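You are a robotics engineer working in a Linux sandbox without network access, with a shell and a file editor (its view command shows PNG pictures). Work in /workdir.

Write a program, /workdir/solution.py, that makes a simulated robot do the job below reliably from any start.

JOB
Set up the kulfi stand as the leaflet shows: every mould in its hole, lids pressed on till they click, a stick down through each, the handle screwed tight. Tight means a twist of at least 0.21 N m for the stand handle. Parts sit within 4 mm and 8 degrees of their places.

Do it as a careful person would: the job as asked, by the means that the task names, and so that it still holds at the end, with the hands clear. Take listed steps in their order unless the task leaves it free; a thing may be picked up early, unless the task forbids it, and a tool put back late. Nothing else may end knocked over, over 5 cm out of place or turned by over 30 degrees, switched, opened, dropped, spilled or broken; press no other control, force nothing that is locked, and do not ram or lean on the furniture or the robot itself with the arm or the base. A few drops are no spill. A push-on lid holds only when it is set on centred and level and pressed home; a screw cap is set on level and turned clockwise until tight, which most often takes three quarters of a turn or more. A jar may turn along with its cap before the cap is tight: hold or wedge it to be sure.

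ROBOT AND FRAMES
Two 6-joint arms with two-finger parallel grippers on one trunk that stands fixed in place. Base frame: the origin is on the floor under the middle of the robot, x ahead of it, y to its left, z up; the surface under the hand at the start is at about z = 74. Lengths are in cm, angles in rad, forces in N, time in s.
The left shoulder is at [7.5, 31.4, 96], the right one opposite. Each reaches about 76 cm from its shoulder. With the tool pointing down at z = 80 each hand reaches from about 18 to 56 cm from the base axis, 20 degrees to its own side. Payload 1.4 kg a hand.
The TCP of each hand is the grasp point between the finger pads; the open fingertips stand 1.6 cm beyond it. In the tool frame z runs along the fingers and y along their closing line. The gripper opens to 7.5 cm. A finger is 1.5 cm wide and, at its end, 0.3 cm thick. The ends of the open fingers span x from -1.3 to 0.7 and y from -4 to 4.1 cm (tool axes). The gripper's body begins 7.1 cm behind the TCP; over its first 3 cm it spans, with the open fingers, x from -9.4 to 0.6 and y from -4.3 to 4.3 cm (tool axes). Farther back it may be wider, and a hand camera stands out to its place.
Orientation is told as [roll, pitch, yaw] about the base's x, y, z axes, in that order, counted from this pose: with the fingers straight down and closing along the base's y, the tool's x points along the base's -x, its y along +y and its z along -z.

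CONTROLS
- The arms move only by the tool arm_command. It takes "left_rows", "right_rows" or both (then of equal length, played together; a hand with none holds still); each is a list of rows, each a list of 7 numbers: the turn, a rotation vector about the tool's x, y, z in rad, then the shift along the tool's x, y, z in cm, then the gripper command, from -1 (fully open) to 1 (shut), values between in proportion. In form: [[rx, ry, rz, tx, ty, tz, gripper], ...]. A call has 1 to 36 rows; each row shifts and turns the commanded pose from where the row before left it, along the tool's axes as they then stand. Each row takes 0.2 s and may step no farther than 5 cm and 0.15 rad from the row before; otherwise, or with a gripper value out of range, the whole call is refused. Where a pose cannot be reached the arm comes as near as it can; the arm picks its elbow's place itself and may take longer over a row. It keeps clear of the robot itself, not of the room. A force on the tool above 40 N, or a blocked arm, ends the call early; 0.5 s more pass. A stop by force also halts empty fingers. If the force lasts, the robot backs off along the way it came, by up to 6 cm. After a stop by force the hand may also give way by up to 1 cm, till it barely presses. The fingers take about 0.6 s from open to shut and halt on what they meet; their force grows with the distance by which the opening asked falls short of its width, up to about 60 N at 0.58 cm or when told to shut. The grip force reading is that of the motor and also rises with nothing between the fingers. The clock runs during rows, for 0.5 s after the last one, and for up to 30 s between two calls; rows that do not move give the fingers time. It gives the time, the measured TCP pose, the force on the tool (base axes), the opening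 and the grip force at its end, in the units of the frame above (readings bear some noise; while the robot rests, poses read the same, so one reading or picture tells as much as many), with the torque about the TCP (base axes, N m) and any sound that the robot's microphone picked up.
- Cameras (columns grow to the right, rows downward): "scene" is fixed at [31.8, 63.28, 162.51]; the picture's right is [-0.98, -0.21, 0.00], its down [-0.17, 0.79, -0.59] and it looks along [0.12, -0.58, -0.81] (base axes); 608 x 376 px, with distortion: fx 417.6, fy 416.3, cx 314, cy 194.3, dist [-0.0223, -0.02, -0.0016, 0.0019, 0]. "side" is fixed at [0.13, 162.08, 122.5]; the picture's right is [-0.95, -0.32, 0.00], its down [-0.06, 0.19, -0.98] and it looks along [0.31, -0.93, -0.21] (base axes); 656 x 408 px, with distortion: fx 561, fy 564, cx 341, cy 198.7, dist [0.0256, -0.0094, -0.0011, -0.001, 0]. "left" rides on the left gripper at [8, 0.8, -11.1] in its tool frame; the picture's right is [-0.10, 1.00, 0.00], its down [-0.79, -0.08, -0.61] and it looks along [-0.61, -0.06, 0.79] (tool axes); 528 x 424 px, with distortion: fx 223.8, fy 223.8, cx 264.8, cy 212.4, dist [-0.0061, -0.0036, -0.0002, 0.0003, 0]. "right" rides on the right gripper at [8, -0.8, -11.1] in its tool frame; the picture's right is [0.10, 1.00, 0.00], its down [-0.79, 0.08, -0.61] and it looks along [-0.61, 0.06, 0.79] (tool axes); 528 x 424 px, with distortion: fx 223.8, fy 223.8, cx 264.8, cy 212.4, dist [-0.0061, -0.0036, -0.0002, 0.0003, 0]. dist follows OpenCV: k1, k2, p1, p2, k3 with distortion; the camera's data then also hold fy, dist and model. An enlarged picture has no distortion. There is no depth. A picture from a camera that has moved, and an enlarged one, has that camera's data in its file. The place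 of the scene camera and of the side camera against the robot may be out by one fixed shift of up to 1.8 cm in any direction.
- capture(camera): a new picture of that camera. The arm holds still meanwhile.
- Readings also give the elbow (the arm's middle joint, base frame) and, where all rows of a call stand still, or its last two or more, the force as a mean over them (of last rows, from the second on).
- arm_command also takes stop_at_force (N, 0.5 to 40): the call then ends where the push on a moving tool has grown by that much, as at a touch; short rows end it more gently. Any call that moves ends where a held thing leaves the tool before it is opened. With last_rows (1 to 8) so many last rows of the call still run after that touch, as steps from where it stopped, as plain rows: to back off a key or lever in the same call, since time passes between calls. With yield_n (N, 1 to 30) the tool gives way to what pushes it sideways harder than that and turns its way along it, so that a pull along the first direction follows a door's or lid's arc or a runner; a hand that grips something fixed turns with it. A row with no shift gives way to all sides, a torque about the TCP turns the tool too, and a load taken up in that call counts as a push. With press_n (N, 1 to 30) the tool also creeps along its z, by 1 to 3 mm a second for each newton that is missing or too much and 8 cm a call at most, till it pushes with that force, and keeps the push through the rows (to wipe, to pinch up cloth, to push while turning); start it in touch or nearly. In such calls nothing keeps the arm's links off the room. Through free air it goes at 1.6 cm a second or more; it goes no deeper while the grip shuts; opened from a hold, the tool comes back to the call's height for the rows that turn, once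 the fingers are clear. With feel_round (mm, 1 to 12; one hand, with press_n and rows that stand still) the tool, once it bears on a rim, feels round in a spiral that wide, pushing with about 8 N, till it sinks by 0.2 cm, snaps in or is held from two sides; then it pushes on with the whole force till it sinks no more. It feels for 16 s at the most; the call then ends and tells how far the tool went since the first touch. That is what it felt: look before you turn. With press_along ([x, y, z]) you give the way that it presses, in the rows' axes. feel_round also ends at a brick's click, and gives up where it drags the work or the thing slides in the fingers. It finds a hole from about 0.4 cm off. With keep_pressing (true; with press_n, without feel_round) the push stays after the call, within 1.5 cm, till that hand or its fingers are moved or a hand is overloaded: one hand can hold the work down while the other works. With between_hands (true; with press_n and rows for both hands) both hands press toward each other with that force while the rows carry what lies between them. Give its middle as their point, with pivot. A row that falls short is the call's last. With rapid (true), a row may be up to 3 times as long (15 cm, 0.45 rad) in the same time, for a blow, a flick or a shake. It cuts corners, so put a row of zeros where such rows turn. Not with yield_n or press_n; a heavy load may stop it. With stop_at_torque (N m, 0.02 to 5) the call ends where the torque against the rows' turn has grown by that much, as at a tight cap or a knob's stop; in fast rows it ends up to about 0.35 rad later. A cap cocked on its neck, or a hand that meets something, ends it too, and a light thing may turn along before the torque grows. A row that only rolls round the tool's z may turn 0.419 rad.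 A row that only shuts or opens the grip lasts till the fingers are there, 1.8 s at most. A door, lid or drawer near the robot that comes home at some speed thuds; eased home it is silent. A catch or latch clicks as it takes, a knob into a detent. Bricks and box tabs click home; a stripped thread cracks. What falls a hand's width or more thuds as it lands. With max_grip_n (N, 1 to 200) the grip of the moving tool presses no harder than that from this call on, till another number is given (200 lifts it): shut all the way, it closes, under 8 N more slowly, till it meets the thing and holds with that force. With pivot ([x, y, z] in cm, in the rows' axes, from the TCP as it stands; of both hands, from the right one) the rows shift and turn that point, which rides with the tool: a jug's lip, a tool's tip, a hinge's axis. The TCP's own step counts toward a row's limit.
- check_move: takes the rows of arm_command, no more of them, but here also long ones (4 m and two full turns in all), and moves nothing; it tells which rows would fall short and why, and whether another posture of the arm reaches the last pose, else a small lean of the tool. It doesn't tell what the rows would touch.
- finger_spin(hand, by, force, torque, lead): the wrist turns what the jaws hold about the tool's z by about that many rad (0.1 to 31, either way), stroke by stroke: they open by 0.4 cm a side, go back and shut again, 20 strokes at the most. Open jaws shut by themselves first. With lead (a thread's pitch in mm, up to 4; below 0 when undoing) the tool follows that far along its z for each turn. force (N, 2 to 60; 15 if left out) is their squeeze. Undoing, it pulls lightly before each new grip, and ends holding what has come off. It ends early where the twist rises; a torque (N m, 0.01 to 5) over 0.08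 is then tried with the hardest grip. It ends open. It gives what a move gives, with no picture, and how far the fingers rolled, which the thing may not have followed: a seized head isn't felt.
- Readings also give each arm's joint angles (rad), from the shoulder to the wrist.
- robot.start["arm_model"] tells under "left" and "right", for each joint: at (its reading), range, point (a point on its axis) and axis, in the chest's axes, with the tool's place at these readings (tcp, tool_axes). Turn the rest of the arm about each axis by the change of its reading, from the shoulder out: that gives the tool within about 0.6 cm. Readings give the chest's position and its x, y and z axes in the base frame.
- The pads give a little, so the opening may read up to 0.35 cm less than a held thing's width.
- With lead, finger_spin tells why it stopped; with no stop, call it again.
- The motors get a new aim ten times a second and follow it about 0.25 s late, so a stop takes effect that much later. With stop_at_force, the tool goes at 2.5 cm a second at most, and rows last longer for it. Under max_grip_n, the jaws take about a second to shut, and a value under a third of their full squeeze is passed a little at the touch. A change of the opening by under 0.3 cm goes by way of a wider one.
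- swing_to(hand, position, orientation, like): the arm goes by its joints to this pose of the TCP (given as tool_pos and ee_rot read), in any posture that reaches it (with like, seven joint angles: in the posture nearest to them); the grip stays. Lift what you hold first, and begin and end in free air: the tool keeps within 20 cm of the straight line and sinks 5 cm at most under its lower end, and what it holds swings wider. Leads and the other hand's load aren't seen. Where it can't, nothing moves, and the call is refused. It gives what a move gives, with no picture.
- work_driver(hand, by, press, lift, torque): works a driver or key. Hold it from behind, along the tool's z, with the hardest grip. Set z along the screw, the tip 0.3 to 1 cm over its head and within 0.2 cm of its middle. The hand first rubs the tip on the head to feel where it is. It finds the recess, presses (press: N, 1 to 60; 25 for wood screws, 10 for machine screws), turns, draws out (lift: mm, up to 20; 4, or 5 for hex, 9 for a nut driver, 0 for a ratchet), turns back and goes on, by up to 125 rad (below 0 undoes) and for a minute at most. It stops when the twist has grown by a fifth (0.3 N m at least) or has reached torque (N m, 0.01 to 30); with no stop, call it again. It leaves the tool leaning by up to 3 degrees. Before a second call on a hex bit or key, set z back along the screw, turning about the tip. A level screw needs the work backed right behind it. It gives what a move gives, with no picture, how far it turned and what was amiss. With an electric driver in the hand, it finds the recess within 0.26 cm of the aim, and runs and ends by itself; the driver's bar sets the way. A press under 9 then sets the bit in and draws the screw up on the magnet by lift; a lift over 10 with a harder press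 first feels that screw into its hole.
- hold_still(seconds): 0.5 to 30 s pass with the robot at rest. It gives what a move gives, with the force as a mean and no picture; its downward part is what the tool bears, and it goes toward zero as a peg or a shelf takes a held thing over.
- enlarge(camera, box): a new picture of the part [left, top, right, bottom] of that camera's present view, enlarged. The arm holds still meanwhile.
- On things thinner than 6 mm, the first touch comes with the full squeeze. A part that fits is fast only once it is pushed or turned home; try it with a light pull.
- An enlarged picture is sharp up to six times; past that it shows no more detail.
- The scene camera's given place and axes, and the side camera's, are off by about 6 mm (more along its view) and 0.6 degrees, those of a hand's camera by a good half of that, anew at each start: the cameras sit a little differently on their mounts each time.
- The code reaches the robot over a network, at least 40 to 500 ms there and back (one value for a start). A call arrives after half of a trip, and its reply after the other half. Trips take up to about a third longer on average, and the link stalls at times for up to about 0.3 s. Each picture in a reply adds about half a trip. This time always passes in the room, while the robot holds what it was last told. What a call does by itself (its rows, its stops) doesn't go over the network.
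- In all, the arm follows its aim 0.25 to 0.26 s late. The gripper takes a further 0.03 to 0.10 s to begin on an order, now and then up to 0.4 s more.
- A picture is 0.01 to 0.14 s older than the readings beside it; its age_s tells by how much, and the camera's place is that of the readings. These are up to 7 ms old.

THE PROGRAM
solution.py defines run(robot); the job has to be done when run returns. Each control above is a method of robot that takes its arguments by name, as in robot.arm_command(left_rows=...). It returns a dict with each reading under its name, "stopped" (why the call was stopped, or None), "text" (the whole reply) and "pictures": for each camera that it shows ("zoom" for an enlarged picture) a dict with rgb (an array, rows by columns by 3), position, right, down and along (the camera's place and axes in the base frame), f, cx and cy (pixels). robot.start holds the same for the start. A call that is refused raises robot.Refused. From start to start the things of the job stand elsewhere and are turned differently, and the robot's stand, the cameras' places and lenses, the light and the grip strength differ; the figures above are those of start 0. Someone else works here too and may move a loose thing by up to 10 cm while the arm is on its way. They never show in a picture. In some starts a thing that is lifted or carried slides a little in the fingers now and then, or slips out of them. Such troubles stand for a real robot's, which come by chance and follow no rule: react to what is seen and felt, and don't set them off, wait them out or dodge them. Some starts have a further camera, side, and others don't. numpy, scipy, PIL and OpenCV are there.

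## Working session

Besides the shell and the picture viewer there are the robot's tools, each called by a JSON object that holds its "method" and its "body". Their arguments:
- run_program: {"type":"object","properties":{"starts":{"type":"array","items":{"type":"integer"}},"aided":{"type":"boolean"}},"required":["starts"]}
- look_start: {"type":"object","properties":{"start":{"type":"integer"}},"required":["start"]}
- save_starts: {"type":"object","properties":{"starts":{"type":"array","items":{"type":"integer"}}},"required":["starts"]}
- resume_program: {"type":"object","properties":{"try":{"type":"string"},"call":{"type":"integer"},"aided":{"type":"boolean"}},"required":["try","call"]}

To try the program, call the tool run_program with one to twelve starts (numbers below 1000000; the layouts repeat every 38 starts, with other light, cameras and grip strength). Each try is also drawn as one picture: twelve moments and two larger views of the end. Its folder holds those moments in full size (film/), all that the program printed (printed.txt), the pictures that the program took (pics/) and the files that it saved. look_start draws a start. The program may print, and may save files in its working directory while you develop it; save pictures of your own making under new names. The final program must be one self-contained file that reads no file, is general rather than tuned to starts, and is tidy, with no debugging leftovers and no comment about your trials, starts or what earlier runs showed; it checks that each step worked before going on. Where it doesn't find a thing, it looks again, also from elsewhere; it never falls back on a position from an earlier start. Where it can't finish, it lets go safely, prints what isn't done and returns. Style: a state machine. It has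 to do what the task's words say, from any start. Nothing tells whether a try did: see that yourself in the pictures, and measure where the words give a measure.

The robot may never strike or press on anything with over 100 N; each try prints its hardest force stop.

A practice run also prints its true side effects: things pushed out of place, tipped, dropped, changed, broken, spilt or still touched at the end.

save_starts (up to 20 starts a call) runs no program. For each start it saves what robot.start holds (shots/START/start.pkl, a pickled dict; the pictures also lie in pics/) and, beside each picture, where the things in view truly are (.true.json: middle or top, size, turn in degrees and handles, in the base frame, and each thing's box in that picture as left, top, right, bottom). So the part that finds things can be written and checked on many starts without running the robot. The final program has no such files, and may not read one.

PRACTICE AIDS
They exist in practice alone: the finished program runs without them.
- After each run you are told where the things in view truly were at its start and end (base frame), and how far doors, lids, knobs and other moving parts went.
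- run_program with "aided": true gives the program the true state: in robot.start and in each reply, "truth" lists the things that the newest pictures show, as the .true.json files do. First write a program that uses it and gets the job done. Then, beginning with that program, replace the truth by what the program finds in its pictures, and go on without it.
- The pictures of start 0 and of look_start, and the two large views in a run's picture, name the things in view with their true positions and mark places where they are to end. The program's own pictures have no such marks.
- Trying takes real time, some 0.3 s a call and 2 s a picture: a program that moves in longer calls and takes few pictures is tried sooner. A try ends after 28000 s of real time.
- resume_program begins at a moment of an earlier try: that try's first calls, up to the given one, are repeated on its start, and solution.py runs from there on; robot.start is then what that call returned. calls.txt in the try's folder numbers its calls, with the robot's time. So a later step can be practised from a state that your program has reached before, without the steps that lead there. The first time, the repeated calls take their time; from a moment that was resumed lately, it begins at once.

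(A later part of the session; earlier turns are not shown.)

```bash
cd /workdir; cat src/g_moves.py
```

```text
# ---------------------------------------------------------------- handling

# For a standing part: the fingertips' height, its width there, the openings before and after, the squeeze, the lift.
Grasp = namedtuple("Grasp", "height width opening release force lift")
GRASPS = {
    "stand": Grasp(5.9, 0.8, 3.0, 3.0, 40, 3.6),
    "plate": Grasp(0.62, 2.4, 4.6, 4.6, 40, 3.0),
    "mould": Grasp(6.7, 4.4, 6.2, 5.6, 20, 2.0),
    "lid": Grasp(0.4, 5.0, 6.4, 5.8, 30, 2.0),
    "stick": Grasp(10.6, 0.55, 2.4, 2.4, 20, 3.8),
    "handle": Grasp(7.3, 2.9, 5.0, 5.0, 40, 3.2),
}
# For a fallen part: places along its axis where it may be held, the best first, with its width there.
STATIONS = {
    "stand": [(6.2, 0.8)],
    "plate": [(1.25, 2.4)],
    "mould": [(7.7, 4.4), (2.0, 3.3)],
    "lid": [(1.3, 5.0)],
    "stick": [(9.0, 0.55), (12.0, 0.55)],
    "handle": [(8.5, 2.9), (5.2, 0.96), (3.4, 0.96)],
}


class Hold(namedtuple("Hold", "kind station ease roll lean flip")):
    """Fingers astride a fallen part: rolled round its axis from straight above, and at the angle lean to that axis.

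    With less ease they open less and reach less far round it.
    """

    @property
    def grasp(self):
        height, width = STATIONS[self.kind][self.station]
        return GRASPS[self.kind]._replace(height=height, width=width, opening=width + 0.4 + 1.2 * self.ease,
                                          release=width + 1.4)

    @property
    def rights(self):
        """Whether the arm can bring the part upright in this hold."""
        return not self.station and self.lean < np.radians(73) and not (self.flip and self.kind == "stick")

    @property
    def serves(self):
        """Whether the part can go to its place in this hold."""
        return self.rights and not self.flip and (self.kind == "stick" or self.lean < np.radians(50))

    def frame(self, pose):
        R = pose.R @ turn_by(UP * (bearing(-UP @ pose.R) + self.roll)) @ turn_by([0, -self.lean, 0])
        R = R @ TOOL_DOWN @ turn_by(UP * self.flip)
        height, width = STATIONS[self.kind][self.station]
        return Pose(pose.carry(UP * height) + min(0.9 * self.ease, 0.28 * width) * R[:, 2], R)


def hand_points(hand, opening):
    """Points on the outside and the lower edges of both fingers, the palm and the camera, in the hand's frame."""
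    depth, across, side, outward = grid(np.arange(0, 8.5, 0.6), np.linspace(0, 1, 9), [-1, 1], [0, 0.5, 1]).T
    x = (0.6 + 0.09 * depth) * (1 - across) - (0.5 + 1.08 * depth) * across
    y = side * (opening / 2 + outward * np.interp(depth, [0, 3, 8.2], [0.25, 0.68, 2.7]))
    palm = grid(np.arange(-9.4, 1.0, 0.8), np.arange(-4.5, 5.0, 0.9), [-8.2])
    wrist = grid([-9.4, 1.2], np.arange(-4.5, 5.0, 1.5), np.arange(-20, -9, 1.5))
    camera = hand.tips.inverse().carry(grid(*[np.linspace(-2.6, 2.6, 5)] * 2, [-3.0, 0.3]))
    return np.r_[np.c_[x, y, -depth][(outward == 1) | (across % 1 == 0)], palm, wrist, camera]


def room_for(world, points, ignore):
    """How much room these points have; the fingertips may just touch what the things stand on."""
    return min(world.clearance(points, ignore), (points[:, 2] - world.floor_at(points)).min() + 0.5)


def roomiest(world, hand, options, openings, ignore, lift):
    """Of these pairs of a cost and a frame, the frame with most room that is in reach also when lifted; or None."""
    points = np.concatenate([hand_points(hand, opening) for opening in openings])
    rooms = [room_for(world, frame.carry(points), ignore) for _, frame in options]
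    rated = [(cost - min(room, 1.0), frame) for (cost, frame), room in zip(options, rooms) if room > -0.2]
    for spare, (cost, frame) in product((0.1, 0.03), sorted(rated, key=lambda option: option[0])):
        if hand.reaches(frame, frame.moved(UP * lift), spare=spare):
            log('   stance', spare, round(cost, 2), hand.joints(frame), round(room_for(world, frame.carry(points), ignore), 2))
            return frame
    return None


def pitches_for(hand, *points):
    """The least leans at which the fingers reach all these points."""
    pitches = [pitch for pitch in np.radians(np.arange(14, 48, 3))
               if hand.reaches(*(hand.stance(point + unit(flat(point - hand.foot)), pitch) for point in points))]
    return pitches[:7:2]


def skyline(world, hand, way):
    """How high the fingertips must be in these frames to pass, even with a load that has slid down in them."""
    corners = np.concatenate([body.pose.carry(solid) for body in world.bodies if body is not hand.load
                              for solid in body.shape.solids] + [np.zeros((1, 3))])
    outline, heights = hand_points(hand, max(hand.width, hand.opening))[::3], []
    for frame in way:
        points = np.r_[outline @ frame.R.T, drum(0, 0, 6.0)]
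        if hand.load:
            pose, top, radius = Pose(R=frame.R) @ hand.load.in_hand, hand.load.shape.top, TRAITS[hand.load.kind].radius
            slide = top - 0.5 - hand.load.held_at
            points = np.r_[points, pose.carry(np.r_[drum(-slide, top, radius), drum(-slide, top, radius / 2)])]
        near = cdist(points[:, :2] + frame.p[:2], corners[:, :2]) < 2.9
        tops = np.where(near, np.maximum(corners[:, 2], TABLE + TRAY_HEIGHT), TABLE + TRAY_HEIGHT).max(1)
        heights.append((tops - points[:, 2]).max() + 1.5)
    return np.array(heights)


def travel(world, hand, frame):
    """Goes to the frame by the arm's joints, in an arch over all that stands between."""
    hand.lead = np.zeros(6)
    way = [hand.frame(q) for q in np.linspace(hand.q, hand.joints(hand.within_reach(frame)), 25)]
    levels = np.maximum(skyline(world, hand, way), [other.p[2] for other in way])
    corners, stride = [0], int(np.clip(9 / np.abs(hand.joints(way[-1]) - hand.q).max(), 3, 24))
    while corners[-1] < len(way) - 1:
        ahead = np.arange(1, len(way) - corners[-1])
        slopes = (levels[corners[-1] + ahead] - levels[corners[-1]]) / ahead + 1e-6 * ahead
        reach = min(1 + np.argmax(slopes), stride)
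        levels[corners[-1] + reach] = levels[corners[-1]] + reach * slopes.max()
        corners.append(corners[-1] + reach)
    frames = [Pose(at_height(way[i].p, levels[i]), way[i].R) for i in corners]
    frames = frames[int(levels[0] < way[0].p[2] + 0.1):] + [frame] * int(levels[-1] > frame.p[2] + 0.1)
    steps = [2.0 if other is frame else 3.5 for other in frames]
    hand.go(*map(hand.within_reach, frames), rest=2, step=steps, turn=0.14)
    if hand.astray():
        log('   ASTRAY', hand.command.gap_to(hand.reading))
        hand.command = hand.reading
        hand.go(hand.within_reach(frame), rest=2, step=1.0)


def look_from(world, hand, point, back, height, pitch, asides):
    """Puts the open hand where its camera sees this point, from the first side that it reaches."""
    hand.opening = OPEN
    for aside in np.radians(asides):
        azimuth = bearing(point - hand.foot) + aside
        place = at_height(point - back * heading(azimuth), height)
        frame = hand.stance(place, np.radians(pitch), azimuth - bearing(place - hand.foot))
        if hand.reaches(frame):
            travel(world, hand, frame)
            return True
    return False


def park(world, hand):
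    hand.opening = 0.0 if hand.load else OPEN
    travel(world, hand, hand.stance(hand.foot * [0, 1.1, 0] + [26, 0, 100], np.radians(24)))


def frame_for(hand, R, place, axis=UP):
    """The hand's frame, near orientation R, that has its load's foot at this place and its axis this way."""
    R = turn_onto(R @ hand.load.in_hand.axis, axis) @ R
    return Pose(place - R @ hand.load.in_hand.p, R)


def both_ways(kind, pose):
    """The poses that a part may be taken to have: a stick's ends are alike."""
    return [pose] + [pose @ Pose(UP * STICK_TOP, TOOL_DOWN)] * (kind == "stick")


def gets_at(world, hand, part, pose, hold):
    """Whether the hand has room and reach to take the part in this hold, if the part has this pose."""
    frame = hold.frame(pose)
    points, shut = (frame.carry(hand_points(hand, gap)) for gap in (hold.grasp.opening, hold.grasp.width + 0.6))
    way = [points - back * frame.axis + rise * UP for back, rise in ((0, 0), (2, 0), (4, 0), (4, 4))]
    return (Body(part.kind, pose).clearance(shut) > 0.1 and room_for(world, np.r_[points, shut], [part]) > 0.2
            and hand.reaches(frame, frame.moved(-4 * frame.axis), frame.moved(UP * 5))
            and world.clearance(np.concatenate(way), [part]) > 0.9 * hold.ease - 0.3)


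def best_hold(world, part):
    """The hand, the part's pose and the hold with which a fallen part is best taken up; None if no hand gets at it."""
    leans = [15, 30, 45] + [55, 62, 70, 80, 90, 105, 120, 135] * (part.kind in SLOPES)
    stations, turns = range(len(STATIONS[part.kind])), np.radians(grid(range(0, 360, 10), leans, [0, 180]))
    options = []
    for pose, station, ease, angles in product(both_ways(part.kind, part.pose), stations, (1.0, 0.5), turns):
        hold = Hold(part.kind, station, ease, *angles)
        frame = hold.frame(pose)
        cost = 2 * abs(frame.R[2, 1]) + 1.5 * frame.axis[2] - 2 * hold.rights - hold.serves + 0.15 * hold.flip
        options += [(cost + 0.5 * station - 6 * ease + 0.02 * length(frame.p - hand.foot), hand, pose, hold)
                    for hand in world.hands if frame.axis[2] < -0.65 and frame.p[1] * np.sign(hand.foot[1]) > -18]
    return next((option[1:] for option in sorted(options, key=lambda option: option[0])
                 if gets_at(world, option[1], part, *option[2:])), None)


def way_out(world, part):
    """The shift that frees a plate's hole or rim from the stand's post, or takes a part from under the plate's rim."""
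    if part.kind == "plate":
        post = world.one("stand").p
        away, gap = flat(part.p - post), np.linalg.norm(flat(part.box() - post), axis=1).min()
        from_rim = unit(away) * max(2.6 - gap, 0.0) * (length(away) > HOLE_CIRCLE)
        return next((offset for offset in flat(post - part.pose.carry(HOLES)) if length(offset) < HOLE_RADIUS), from_rim)
    spine = part.point(np.linspace(0, part.shape.top, 9)[:, None])
    for plate in (body for body in world.of_kind("plate") if body.mouth):
        offsets = flat(spine - plate.p)[spine[:, 2] < plate.p[2]]
        nearest = min(offsets, key=length, default=np.zeros(3))
        if length(flat(spine[4] - plate.p)) > RIM_RADIUS - 1:
            return unit(nearest) * np.clip(RIM_RADIUS + TRAITS[part.kind].radius + 0.4 - length(nearest), 0, 4)
    return np.zeros(3)


def berths(world, hand, upright):
    """Free poses for the load, each with the hand's frame there, the best first; lying, its head should point away."""
    load, options = hand.load, []
    for spot in grid(np.arange(34, 55, 3.0), np.sign(hand.foot[1]) * np.arange(-7, 42, 3.0), [0.0]):
        spot[2] = world.floor_at(spot)
        space = min(world.clearance(spot + UP * grid([0.5, 4.0]), [load]) - TRAITS[load.kind].radius, 6.0)
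        for turn in np.radians(np.arange(-105, 106, 21)) if spot[2] < TABLE + 2 and space > 1.0 else ():
            pose, near = Pose(spot), hand.stance(spot, 0.0, turn).R
            cost = 0.5 * abs(turn) + 0.02 * length(spot - load.p)
            if not upright:
                along = turn_by(UP * bearing(near @ load.in_hand.axis))
                pose = Pose(spot, along) @ lying(load.kind, 0.5, SLOPES[load.kind])
                cost = 0.05 * length(spot - hand.foot) - max(
                    way.axis @ unit(flat(spot - hand.foot)) for way in both_ways(load.kind, pose))
            options.append((cost - 0.15 * space, pose, near))
    points = hand_points(hand, hand.grasp.release)
    for _, pose, near in sorted(options, key=lambda option: option[0]):
        frame, outline = frame_for(hand, near, pose.p, pose.axis), Body(load.kind, pose).box(0.8)
        there = frame.carry(points)
        if (not np.ptp(world.floor_at(outline)) and outline[:, 0].min() > NEAR_EDGE
                and room_for(world, there, [load]) > 0.2 and world.clearance(np.r_[there, outline], [load]) > 0.8
                and hand.reaches(frame, frame.moved(UP * 6))):
            yield pose, frame


def berth(world, hand, upright):
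    """Where to set the load down: upright if asked and possible, else lying, at best so that it can be righted."""
    load = hand.load
    standing = berths(world, hand, True) if upright and load.kind != "stick" else []
    lying_down = list(islice(berths(world, hand, False), 40)) if load.kind in SLOPES else []
    handy = (option for option in lying_down if any(
        gets_at(world, hand, load, pose, Hold(load.kind, 0, 1.0, 0.0, np.radians(lean), 0.0))
        for pose, lean in product(both_ways(load.kind, option[0]), (55, 62, 70))))
    for option in chain(standing, handy, lying_down):
        return option
    raise Trouble(f"there is no room to set the {load.kind} down")


def take_hold(world, hand, body):
    """Shuts the fingers on the body and notes how it sits in them."""
    grasp = hand.grasp
    hand.grip(0.0, grasp.force)
    log('   grip', body.kind, hand.width, hand.reply[hand.side + '_grip_force'])
    if abs(hand.width - grasp.width + 0.1) > min(0.42, grasp.width / 2):
        hand.grip(grasp.opening)
        raise Trouble(f"the fingers did not close on the {body.kind} as they should")
    in_hand = hand.frame().inverse() @ body.pose
    body.in_hand = in_hand.moved([0, -in_hand.carry(UP * grasp.height)[1], 0])
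    body.holder, hand.load, hand.held_width = hand, body, hand.width
    hand.read(hand.reading)
    world.forget(body.slot, [0.02] * 3 + [0.002, 0.002, 0.05])
    world.loosen([body], shift=0.12, rise=0.1, lean=0.025, pivot=hand.frame().p)


def lift_load(world, hand, frame, height):
    """Lifts the load from the frame where it was taken; a plate that is at the stand's post is eased up past it."""
    load, aside = hand.load, way_out(world, hand.load)
    if load.kind == "plate" and aside.any():
        start, rises = hand.frame(), np.arange(0.5, world.one("stand").p[2] + STUD_TOP + 1.0 - load.bottom, 0.45)
        hand.creep(start.moved(UP * rise + aside * np.clip(rise - 1.0, 0, 1)) for rise in rises)
    else:
        hand.go(*[frame.moved(aside + UP * 1.5)] * int(aside.any()), frame.moved(aside + UP * height), step=1.0)


def let_go(world, hand, pose):
    """Opens the fingers and draws them clear of the load, which should come to rest at this pose."""
    body = hand.load
    body.holder = body.in_hand = hand.load = None
    hand.grip(hand.grasp.release)
    body.pose = pose
    world.forget(body.slot, doubt_of(body.kind, 0.15))
    if body.kind in ("stand", "plate"):
        hand.lead = np.zeros(6)
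    withdraw(hand, max(body.box()[:, 2].max() - hand.frame().p[2], 0.0) + 2.5)


def put_down(world, hand, R, pose):
    """Lowers the load gently to this pose, or till something bears it, with the hand near orientation R; lets it go."""
    frame = frame_for(hand, R, pose.p, pose.axis)
    for height in np.arange(3.2, -0.5, -0.5):
        hand.go(frame.moved(UP * height), step=0.3)
        log('     down', round(height, 2), hand.load.p - pose.p)
        if hand.load.p[2] - pose.p[2] > height + 0.8:
            break
    let_go(world, hand, Pose(at_height(hand.load.p, pose.p[2]), pose.R))


def withdraw(hand, height):
    hand.go(hand.within_reach(hand.frame().moved(UP * height)), step=1.5, rest=1)


def slides(load, leeway):
    """Guesses of how a load sits in the fingers: nearly as it did, far from that, slid down, or swung between them."""
    hold, hinge = load.shape.top - load.held_at, load.holder.frame().R[:, 1]
    swings = (0.15, -0.15, 0.35, -0.35, 0.55, -0.55) if load.kind == "plate" else ()
    return [Guess(leeway, leeway, 0.2 * leeway), Guess(0.6, 0.6, 0.12),
            *(Guess(0.25, 0.35, 0.05, slide) for slide in np.arange(0.8, hold + 0.3, 0.8)),
            *(Guess(0.25, 0.35, 0.05, swing=angle * hinge) for angle in swings)]
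```

```bash
cd /workdir; cat src/h_job.py
```

```text
# ---------------------------------------------------------------- the job

# In the leaflet's order: the part with the mouths, where they are, how deep the part goes, how true the aim must be.
Fit = namedtuple("Fit", "base mouths depth within")
FITS = {
    "plate": Fit("stand", [UP * STUD_TOP], STUD_TOP - COLLAR_TOP, 0.06),
    "mould": Fit("plate", HOLES + UP * PLATE_TOP, COLLAR_TOP + PLATE_TOP - DISH_FLOOR, 0.2),
    "lid": Fit("mould", [UP * MOULD_TOP], LID_SEAT, 0.1),
    "stick": Fit("lid", [UP * LID_TOP], MOULD_TOP - LID_SEAT + LID_TOP - MOULD_FLOOR, 0.1),
    "handle": Fit("stand", [UP * STUD_TOP], THREAD_START, 0.06),
}
PATIENCE = 8
SEARCH_PLACES = grid([35.0, 52.0], [-30.0, -12.0, 6.0, 24.0, 42.0], [TABLE])
WOUND_BACK, MOST_STROKES = 1.8, 22
TWIST_AIM, TWIST_ENOUGH = 0.45, 0.32


class Mouth(namedtuple("Mouth", "kind base number")):
    """Where a part of this kind enters its base."""

    @property
    def p(self):
        return self.base.pose.carry(FITS[self.kind].mouths[self.number])

    @property
    def seat(self):
        return self.p - UP * FITS[self.kind].depth

    def miss(self, part):
        """How far to the side the part's axis passes."""
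        return length(part.pose.local(self.p)[:2])

    def holds(self, part, level=None):
        return self.miss(part) < 0.35 and abs(part.p[2] - (level or self.seat[2])) < 0.35 and part.pose.tilt < 0.13


class Job:
    """The state machine: each state does one step, checks it and names the next."""

    def __init__(self, robot):
        self.left, self.right = Hand(robot, "left"), Hand(robot, "right")
        self.left.partner, self.right.partner = self.right, self.left
        self.world = World([self.right, self.left])
        self.refusal = robot.Refused
        self.stand = self.watcher = None
        self.part = self.mouth = self.hand = None
        self.hold = self.frame = None
        self.failures = self.surveys = self.strokes = 0
        self.twist = 0.0

    def step(self, state):
        try:
            return getattr(self, state)()
        except (Trouble, self.refusal, np.linalg.LinAlgError) as trouble:
            print(f"{state}: {trouble}")
            log('TROUBLE', state, trouble)
            self.failures += 1
            self.left.lead, self.right.lead = np.zeros((2, 6))
            if isinstance(trouble, Slip):
                self.part.holder = self.part.in_hand = self.hand.load = None
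            if state == "inspect" and not isinstance(trouble, StandMoved):
                self.part.mouth = None
            if self.failures > PATIENCE:
                return {"give_up": "clear_off", "clear_off": "report"}.get(state, "give_up")
            return "find_stand" if isinstance(trouble, StandMoved) else "recover"

    # -- what is where

    def assembly(self):
        return [self.stand] + [body for body in self.world.bodies if body.mouth]

    def free_mouths(self, kind):
        taken = [body.mouth for body in self.assembly()]
        mouths = [Mouth(kind, base, number) for base in self.assembly() if base.kind == FITS[kind].base
                  for number in range(len(FITS[kind].mouths))]
        return [mouth for mouth in mouths if mouth not in taken]

    def due(self):
        """The kind of part that is to be handled next."""
        return next((kind for kind in FITS if self.free_mouths(kind)), None) if self.stand else "stand"

    def waiting(self, kind):
        return [body for body in self.world.of_kind(kind) if not body.mouth]

    def cruise(self):
        """How high the fingertips must be to bring the present part over the stand."""
        return max(body.point(body.shape.top)[2] for body in self.assembly()) + self.part.shape.top + 1.0

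    def depth(self):
        """How deep the load is put in; a stick that is held too low down slides the last stretch by itself."""
        full, hold = FITS[self.part.kind].depth, self.part.held_at
        return hold - 4.0 if self.part.kind == "stick" and hold < full + 0.5 else full

    def clicked(self):
        return any("snap" in sound or "click" in sound for hand in self.world.hands for sound in hand.sounds)

    def onward(self):
        """The state that takes the present load further."""
        if not self.stand:
            return "set_down_stand"
        return "aim" if self.hold is None or self.hold.serves else "set_down"

    def work_place(self):
        """Between the trays and near their front edge, where both hands reach all holes."""
        corners = [self.world.one(kind).pose.carry(TRAY_SIZES[kind] * np.array([-1, side, 0]))
                   for kind, side in (("wide tray", 1), ("narrow tray", -1))]
        return np.array([np.clip(min(c[0] for c in corners) + 8.0, 37.0, 40.0), np.mean(corners, 0)[1] - 0.8, TABLE])

    # -- looking

    def watch(self, hand):
        """Puts the idle hand where its camera sees the stand from the side."""
        if self.watcher is not hand:
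            asides = np.array([15, 25, 35, 45, 55]) * -np.sign(hand.foot[1])
            if not (look_from(self.world, hand, self.stand.p, 22.0, 96.0, 40, asides)
                    or look_from(self.world, hand, self.stand.p, 17.0, 97.0, 25, asides)):
                raise Trouble(f"the {hand.side} hand finds no place to watch from")
            self.watcher = hand

    def look(self, hands, points, pivot, guesses, group=(), least=FAINT):
        """New pictures, in which the present part, and the group of things if given, must show."""
        world = self.world
        views = world.pictures(hands, points)
        before = world.snapshot()
        world.follow(views, self.part, pivot, guesses)
        log('   look', [h.side for h in hands], self.part.kind, '%.2f group %.2f' % (self.part.support, mean_support(group)), ' '.join('%s:%.2f' % (b.kind[:3], b.support) for b in self.world.bodies if b.shown > 8))
        if group and mean_support(group) < FAIR:
            in_hand = self.part.in_hand
            world.restore(before)
            if self.part.support > FAIR:
                self.part.in_hand = in_hand
            raise StandMoved("the stand is not where it was")
        if self.part.support < least:
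            world.restore(before)
            raise Trouble(f"the {self.part.kind} is not where it should be")

    def look_at_stand(self, mouth, pivot, guesses):
        """Pictures of a mouth from both hands, in which the stand and the present part must show."""
        world, group = self.world, self.assembly()
        world.loosen(group, shift=0.05, spin=0.01)
        if mouth.kind in ("lid", "stick"):
            pile = [body for body in group if length(flat(body.p - mouth.p)) < 2]
            world.loosen(pile, shift=0.03, lean=0.005)
        points = np.r_[mouth.p + drum(-4.0, 1.0, 5.5), self.part.box(0.7)]
        self.look([self.hand, self.hand.partner], points, pivot, guesses, group)

    # -- the steps of the job

    def survey(self):
        self.surveys += 1
        for hand in (self.right, self.left):
            survey(self.world, hand, self.surveys == 1)
        for kind in (*TRAY_SIZES, "stand"):
            if not self.world.of_kind(kind):
                raise Trouble(f"the {kind} does not show")
        return "choose"

    def choose(self):
        """Picks the next part, its hand and its mouth; a part that has strayed comes first."""
        kind, hands = self.due(), self.world.hands
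        if kind is None:
            return "reach_knob"
        if not self.waiting(kind):
            self.part, self.mouth = Body(kind, Pose(self.stand.p)), None
            return "search"
        starts = [self.stand.p] if kind == "stick" else [hand.foot for hand in hands]
        for part in sorted(self.waiting(kind), key=lambda body: (
                body is not self.part and not body.fallen, min(length(flat(body.p - start)) for start in starts))):
            self.part, self.hold = part, None
            if not part.fallen and any(map(self.plan, sorted(hands, key=lambda hand: length(part.p - hand.foot)))):
                return "pick"
            if self.plan_fallen():
                return "pick_fallen"
        raise Trouble(f"no hand gets at a {kind}")

    def mouths_for(self, hand):
        """The free mouths for the present part, the farthest from this hand first."""
        mouths = self.free_mouths(self.part.kind) if self.stand else []
        return sorted(mouths, key=lambda mouth: -length(flat(mouth.p - hand.foot)))

    def assign(self, hand, grasp):
        self.hand, self.mouth, hand.grasp = hand, next(iter(self.mouths_for(hand)), None), grasp

    def plan(self, hand):
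        """Whether this hand gets at the standing part, leaning enough to reach its mouth too."""
        part, grasp = self.part, GRASPS[self.part.kind]
        self.assign(hand, grasp)
        points = [part.point(part.shape.top + grasp.lift + 2.0)]
        if self.mouth:
            points += [at_height(point, self.cruise()) for point in (self.mouth.p, (self.mouth.p + part.p) / 2)]
        options = [(0.4 * abs(turn) + 1.2 * pitch, hand.stance(part.point(grasp.height), pitch, turn))
                   for pitch, turn in product(pitches_for(hand, *points), np.radians(np.arange(-50, 51, 10)))]
        log('choose', part.kind, part.p, hand.side, np.degrees(pitches_for(hand, *points)))
        self.frame = roomiest(self.world, hand, options, (grasp.opening, grasp.width), [part], grasp.lift + 2.5)
        return bool(self.frame)

    def plan_fallen(self):
        best = best_hold(self.world, self.part)
        if best:
            hand, self.part.pose, self.hold = best
            self.assign(hand, self.hold.grasp)
            log('choose fallen', self.part.kind, self.part.p, self.part.pose.axis, hand.side, self.hold.station, self.hold.ease, np.degrees(self.hold[3:]))
        return bool(best)

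    def take_up(self, frame_now, back, lift, guesses):
        """Looks at the part from a step back of its hold, which frame_now gives, then takes it there and lifts it."""
        world, hand, part = self.world, self.hand, self.part
        hand.opening, self.left.sounds, self.right.sounds = hand.grasp.opening, [], []
        travel(world, hand, frame_now().moved(back))
        self.look([hand], part.box(1.5), part.middle if part.fallen else part.p, guesses, least=FAIR)
        frame = frame_now()
        if hand.settle(frame, via=[frame.moved(back)]) > 0.5:
            raise Trouble(f"the fingers did not get down to the {part.kind}")
        take_hold(world, hand, part)
        lift_load(world, hand, frame, lift)
        return self.onward()

    def pick(self):
        part, grasp = self.part, self.hand.grasp
        if self.stand:
            self.watch(self.hand.partner)
        return self.take_up(lambda: Pose(part.point(grasp.height), self.frame.R),
                            UP * (part.shape.top - grasp.height + 2.0), grasp.lift,
                            [Guess(shift=0.15), Guess(shift=0.7, lean=0.08)])

    def set_down_stand(self):
        world, hand, stand, place = self.world, self.hand, self.part, self.work_place()
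        R = hand.frame().R
        hand.go(frame_for(hand, R, place + UP * GRASPS["stand"].lift), step=2.0, rest=1)
        self.look([hand], stand.box(1.0), hand.frame().p, slides(stand, 0.05))
        hand.lead = np.zeros(6)
        hand.go(frame_for(hand, R, place - UP * 0.1), step=0.4, rest=1)
        let_go(world, hand, stand.upright_at(at_height(stand.p, TABLE)))
        self.look([hand], stand.box(1.0), stand.p, [Guess(shift=0.1), Guess(shift=0.8)], least=FAIR)
        log('stand', stand.p, place)
        self.stand, self.failures = stand, 0
        return "choose"

    def berth_on_stand(self):
        """Picks a mouth that the load can be put in as it is held; gives the hand's orientation for that, or None."""
        hand, depth = self.hand, self.depth()
        for self.mouth in self.mouths_for(hand):
            seat = self.mouth.p - UP * depth
            options = [(0.4 * abs(turn), frame_for(hand, hand.stance(seat, 0.0, turn).R, seat))
                       for turn in np.radians(np.arange(-180, 180, 10))]
            frame = roomiest(self.world, hand, options, [hand.grasp.release], [self.part, self.mouth.base], depth + 1.5)
            if frame:
                return frame.R
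        return None

    def aim(self):
        """Brings the load just over its mouth, upright, by what both cameras show."""
        self.watch(self.hand.partner)
        R = self.berth_on_stand()
        if R is None:
            return "set_down"
        hand, part, mouth = self.hand, self.part, self.mouth
        travel(self.world, hand, frame_for(hand, R, mouth.p + UP * (part.shape.top - part.held_at + 1.0)))
        for look in range(5):
            self.look_at_stand(mouth, hand.frame().p, slides(part, 0.03 if look else 0.15))
            log('   aim', part.kind, part.p - mouth.p, 'tilt %.1f' % np.degrees(part.pose.tilt), 'in hand', part.in_hand.inverse().p)
            self.frame = frame_for(hand, R, mouth.p)
            if look and mouth.miss(part) < 0.45 and part.pose.tilt <= UPRIGHT:
                hand.lower(self.frame, 0.25, FITS[part.kind].within)
                return "insert"
            hand.lower(self.frame, 1.1, 0.3)
        raise Trouble(f"the {part.kind} does not come to rest over its place")

    def insert(self):
        hand, part, depth = self.hand, self.part, self.depth()
        stages = [(1.2, 0.35, 0.3)] + [(depth + 0.4, depth - 0.45, max(0.4, depth / 9))] * int(depth > 1.2)
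        for aim, least, step in stages:
            hand.go(self.frame.moved(-UP * aim), step=step, rest=1)
            log('   in', part.kind, round(aim, 2), part.p - self.mouth.p, hand.force)
            if self.mouth.p[2] - part.p[2] < least:
                raise Trouble(f"the {part.kind} has caught on something")
        return "press_home" if part.kind == "lid" else "release"

    def press_home(self):
        hand, q = self.hand, self.hand.q.copy()
        for newtons in (8, 14, 20):
            hand.press(q, newtons)
            log('   press', newtons, self.part.p - self.mouth.p, hand.force)
            if self.clicked():
                hand.press(q, 1.0)
                return "release"
        raise Trouble("the lid does not click")

    def release(self):
        self.part.mouth = self.mouth
        let_go(self.world, self.hand, self.part.upright_at(self.mouth.seat))
        return "inspect"

    def inspect(self):
        """Sees whether the part that was let go sits in its place."""
        part, mouth = self.part, self.mouth
        self.look_at_stand(mouth, mouth.p, [Guess(0.1, 0.1, 0.03), Guess(0.5, 0.5, 0.1)])
        log('seated', part.kind, part.p - mouth.seat, 'miss %.2f tilt %.1f support %.2f' % (mouth.miss(part), np.degrees(part.pose.tilt), part.support))
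        if not mouth.holds(part):
            raise Trouble(f"the {part.kind} does not sit in its place")
        self.mouth, self.failures = None, 0
        return "choose"

    def knob(self):
        """The left hand's frame on the handle's knob, with the wrist wound back for a stroke."""
        return self.left.stance(self.part.point(KNOB_FOOT + 0.2), 0.0, WOUND_BACK)

    def reach_knob(self):
        self.hand, self.part = self.left, self.world.one("handle")
        self.watch(self.right)
        self.hand.grasp, self.hand.opening = GRASPS["handle"], GRASPS["handle"].opening
        travel(self.world, self.hand, self.knob().moved(UP * 3.4))
        return "screw"

    def screw(self):
        """One stroke. The hand pushes down meanwhile, so that the table keeps the stand from turning along."""
        hand, handle, grasp = self.hand, self.part, GRASPS["handle"]
        self.strokes += 1
        if self.strokes > MOST_STROKES:
            return "clear_off"
        self.world.loosen(self.assembly(), shift=0.15, spin=0.04)
        self.look_at_stand(handle.mouth, handle.p, [Guess(0.03, 0.1, 0.006)])
        gap = handle.p[2] - self.world.one("plate").point(HUB_TOP)[2]
        if hand.settle(self.knob()) > 0.5:
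            raise Trouble("the fingers did not get down to the knob")
        hand.grip(0.0, 50)
        if abs(hand.width - grasp.width) > 0.5:
            raise Trouble("the fingers did not close on the knob")
        start, end = hand.q[5], hand.limits[5, 0] + 0.35
        hand.press(hand.q, 15 if self.strokes > 1 else 4)
        reply = hand.roll(start - end, 0.4 if gap > 0.25 else 0.15, stop_at_torque=0.15)
        log('stroke', self.strokes, 'gap %.2f' % gap, hand.q[5].round(2), hand.width, hand.force, hand.torque)
        if reply["stopped"] or hand.torque[2] > 0.2:
            self.twist = self.draw_tight(end - 0.15)
        hand.play([hand.reading], step=0.8)
        hand.grip(grasp.opening)
        if self.twist >= TWIST_ENOUGH:
            withdraw(hand, 5.0)
            return "check"
        hand.roll(hand.q[5] - start, 0.41)
        return "screw"

    def draw_tight(self, end):
        """Turns on in small steps under a hard push, and gives the twist that the thread has borne."""
        hand, twists = self.hand, [0.0]
        hand.press(hand.q, 26)
        while len(twists) < 14 and hand.q[5] > end and twists[-1] < TWIST_AIM:
            hand.roll(0.05, 0.03)
            twists.append(hand.torque[2])
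            log('   tight', hand.q[5].round(3), hand.force, hand.torque)
            if len(twists) > 4 and max(twists) < 0.13:
                break
        return twists[-1]

    def check(self):
        """Looks the finished stand over, with both hands clear of it."""
        world, group = self.world, self.assembly()
        self.watch(self.left)
        world.loosen(group, shift=0.2, spin=0.05)
        world.loosen([self.part], rise=0.1)
        views = world.pictures([self.left, self.right], self.stand.p + drum(0, 17, 9.5))
        world.fit(views)
        if mean_support(group) < SEEN:
            regain(world, views, group, 3.0)
        for part in group[1:]:
            level = world.one("plate").point(HUB_TOP)[2] if part.kind == "handle" else part.mouth.seat[2]
            log('final', part.kind, 'miss %.2f dz %.2f tilt %.1f support %.2f (%d)' % (part.mouth.miss(part), part.p[2] - level, np.degrees(part.pose.tilt), part.support, part.shown))
            if part.shown > 20 and part.support < GONE or not part.mouth.holds(part, level):
                print(f"not sure that a {part.kind} sits in its place")
        print(f"the stand is set up; the handle bore a twist of {self.twist:.2f} N m")
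        return "done"

    # -- when a step has not worked

    def free_hand(self):
        """Brings the working hand up and clear, and open unless it carries something or has shut on nothing."""
        hand = self.hand
        hand.play([hand.reading], step=0.8)
        if hand.load:
            withdraw(hand, max(self.mouth.p[2] + 2.0 - self.part.bottom, 0.0) if self.mouth else 0.0)
        else:
            hand.grip(max(hand.opening, hand.grasp.release) if hand.width > 0.2 and hand.grasp else hand.opening)
            withdraw(hand, np.clip(TABLE + 21 - hand.frame().p[2], 0.0, 4.0))

    def recover(self):
        """Goes on with a load that is still held; otherwise has the part looked for."""
        hand, part = self.hand, self.part
        if hand:
            self.free_hand()
        if hand and hand.load:
            return self.onward()
        if not self.stand:
            self.world.drop(part)
            return "survey"
        if part.mouth or part is self.stand:
            return "inspect" if self.mouth else "choose"
        return "search"

    def find_stand(self):
        world, hand = self.world, self.hand.partner
        self.free_hand()
        self.watcher = None
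        for aside in np.roll([0, 20, -20], self.failures - 1):
            if look_from(world, hand, self.stand.p, 20.0, 99.0, 25, [aside]):
                if regain(world, world.pictures([hand]), self.assembly(), 12.0):
                    break
        self.watch(hand)
        return "recover"

    def look_round(self, place):
        """Wide and enlarged pictures of a place from several sides; moulds that they disprove are missing too."""
        world, wide, enlarged = self.world, [], []
        self.hand = hand = self.left if place[1] > self.stand.p[1] else self.right
        self.watch(hand.partner)
        for aside in np.array([-35, 0, 35]) + 8 * (self.failures % 3 - 1):
            if look_from(world, hand, place, 14.0, 96.0, 18, aside * np.array([1.0, 0.7, 0.4])):
                hands = [hand] if wide else [hand, hand.partner]
                views = world.pictures(hands) + world.pictures(hands, place + drum(0, 9, 13.0))
                world.loosen(self.assembly(), shift=0.2 * (not wide), spin=0.03 * (not wide))
                world.fit(views)
                for mould in self.waiting("mould"):
                    log('   still', mould.p, round(mould.support, 2), round(mould.shown))
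                    if mould.shown > 40 and mould.support < GONE:
                        log('gone', mould.p, mould.support, mould.shown)
                        world.drop(mould)
                wide += map(world.keep, views[:len(hands)])
                enlarged += map(world.keep, views[len(hands):])
        return wide, enlarged

    def scour(self, lost):
        """Sightings of parts like the lost one, zone by zone: where it was last, then all over the table."""
        world, kind, top = self.world, lost.kind, self.stand.p + UP * MOULD_TOP
        likely = [lost.upright_at(mouth.seat + UP * rise) for mouth in self.free_mouths(kind)
                  for rise in np.arange(0.0, min(FITS[kind].depth, 3.0) if mouth == self.mouth else 0.1, 0.7)]
        for place in [at_height(lost.p, TABLE), *sorted(SEARCH_PLACES, key=lambda place: length(place - lost.p))]:
            wide, enlarged = self.look_round(place)
            zones = [(place + UP, 13.0)] if wide else []
            if wide and length(place - self.stand.p) < 18:
                yield from sightings(world, enlarged, kind, likely)
                zones += [(self.stand.p + UP * COLLAR_TOP, RIM_RADIUS + 2), (top, RIM_RADIUS + 2)]
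            for centre, radius in zones:
                yield from sightings(world, enlarged, kind, hunches(world, wide, kind, centre, radius))

    def adopt(self, part):
        """Takes a sighted part in among the known ones; a lid counts as seated only if it has clicked."""
        self.part, self.mouth = self.world.add(part, [0.15] * 3 + [0.02] * 3), None
        if part.kind != "lid" or self.clicked():
            part.mouth = next((mouth for mouth in self.free_mouths(part.kind) if mouth.holds(part)), None)
        log('found', part.kind, '%.2f' % part.support, part.middle, part.pose.axis, 'seated' * bool(part.mouth))
        return part

    def search(self):
        """Looks for the missing parts of a kind, which may stand, lie or lean anywhere, or have dropped into place."""
        world, kind, found, doubtful = self.world, self.part.kind, [], []
        world.drop(self.part)
        for part in self.scour(self.part):
            if part.support > CLEAR and is_new(part, found):
                found.append(self.adopt(part))
            elif part.support > SEEN:
                doubtful.append(part)
            if len(world.of_kind(kind)) == TRAITS[kind].count:
                break
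        if not found and not doubtful:
            self.failures += 2
            raise Trouble(f"a {kind} is nowhere to be seen")
        if not found:
            self.adopt(best_first(doubtful)[0])
        return "choose"

    def pick_fallen(self):
        park(self.world, self.hand.partner)
        self.watcher = None
        return self.take_up(lambda: self.hold.frame(self.part.pose), -4 * self.hold.frame(self.part.pose).axis, 5.0,
                            [Guess(0.15, 0.05, 0.03), Guess(0.7, 0.2, 0.1)])

    def set_down(self):
        """Sets a part that is held askew down in a better way."""
        world, hand, part = self.world, self.hand, self.part
        self.failures += 1
        if self.failures > PATIENCE:
            return "give_up"
        pose, frame = berth(world, hand, self.hold is None or self.hold.rights)
        log('berth', pose.p, pose.axis)
        travel(world, hand, frame.moved(UP * 4.0))
        self.look([hand], part.box(1.0), hand.frame().p, slides(part, 0.15))
        put_down(world, hand, frame.R, pose)
        return "choose"

    def give_up(self):
        """Sets down a load that could not be placed."""
        world, hand = self.world, self.hand
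        if hand:
            self.free_hand()
        if hand and hand.load:
            pose, frame = berth(world, hand, hand.load.kind not in SLOPES or not hand.load.fallen)
            travel(world, hand, frame.moved(UP * 4.0))
            put_down(world, hand, frame.R, pose)
        return "clear_off"

    def clear_off(self):
        self.failures = PATIENCE
        for hand in (self.left, self.right):
            hand.grip(0.0 if hand.load else max(hand.opening, 5.0))
            point, pitch, _ = LOOKOUTS[hand.side][0]
            travel(self.world, hand, hand.stance(point, np.radians(pitch)))
        return "report"

    def report(self):
        left = [f"{TRAITS[kind].count - sum(body.mouth is not None for body in self.world.of_kind(kind))} {kind}"
                for kind in FITS]
        print("not done: the handle is not tight; still to be placed:", ", ".join(left))
        return "done"


def run(robot):
    job, state = Job(robot), "survey"
    while state != "done":
        state = job.step(state)
```

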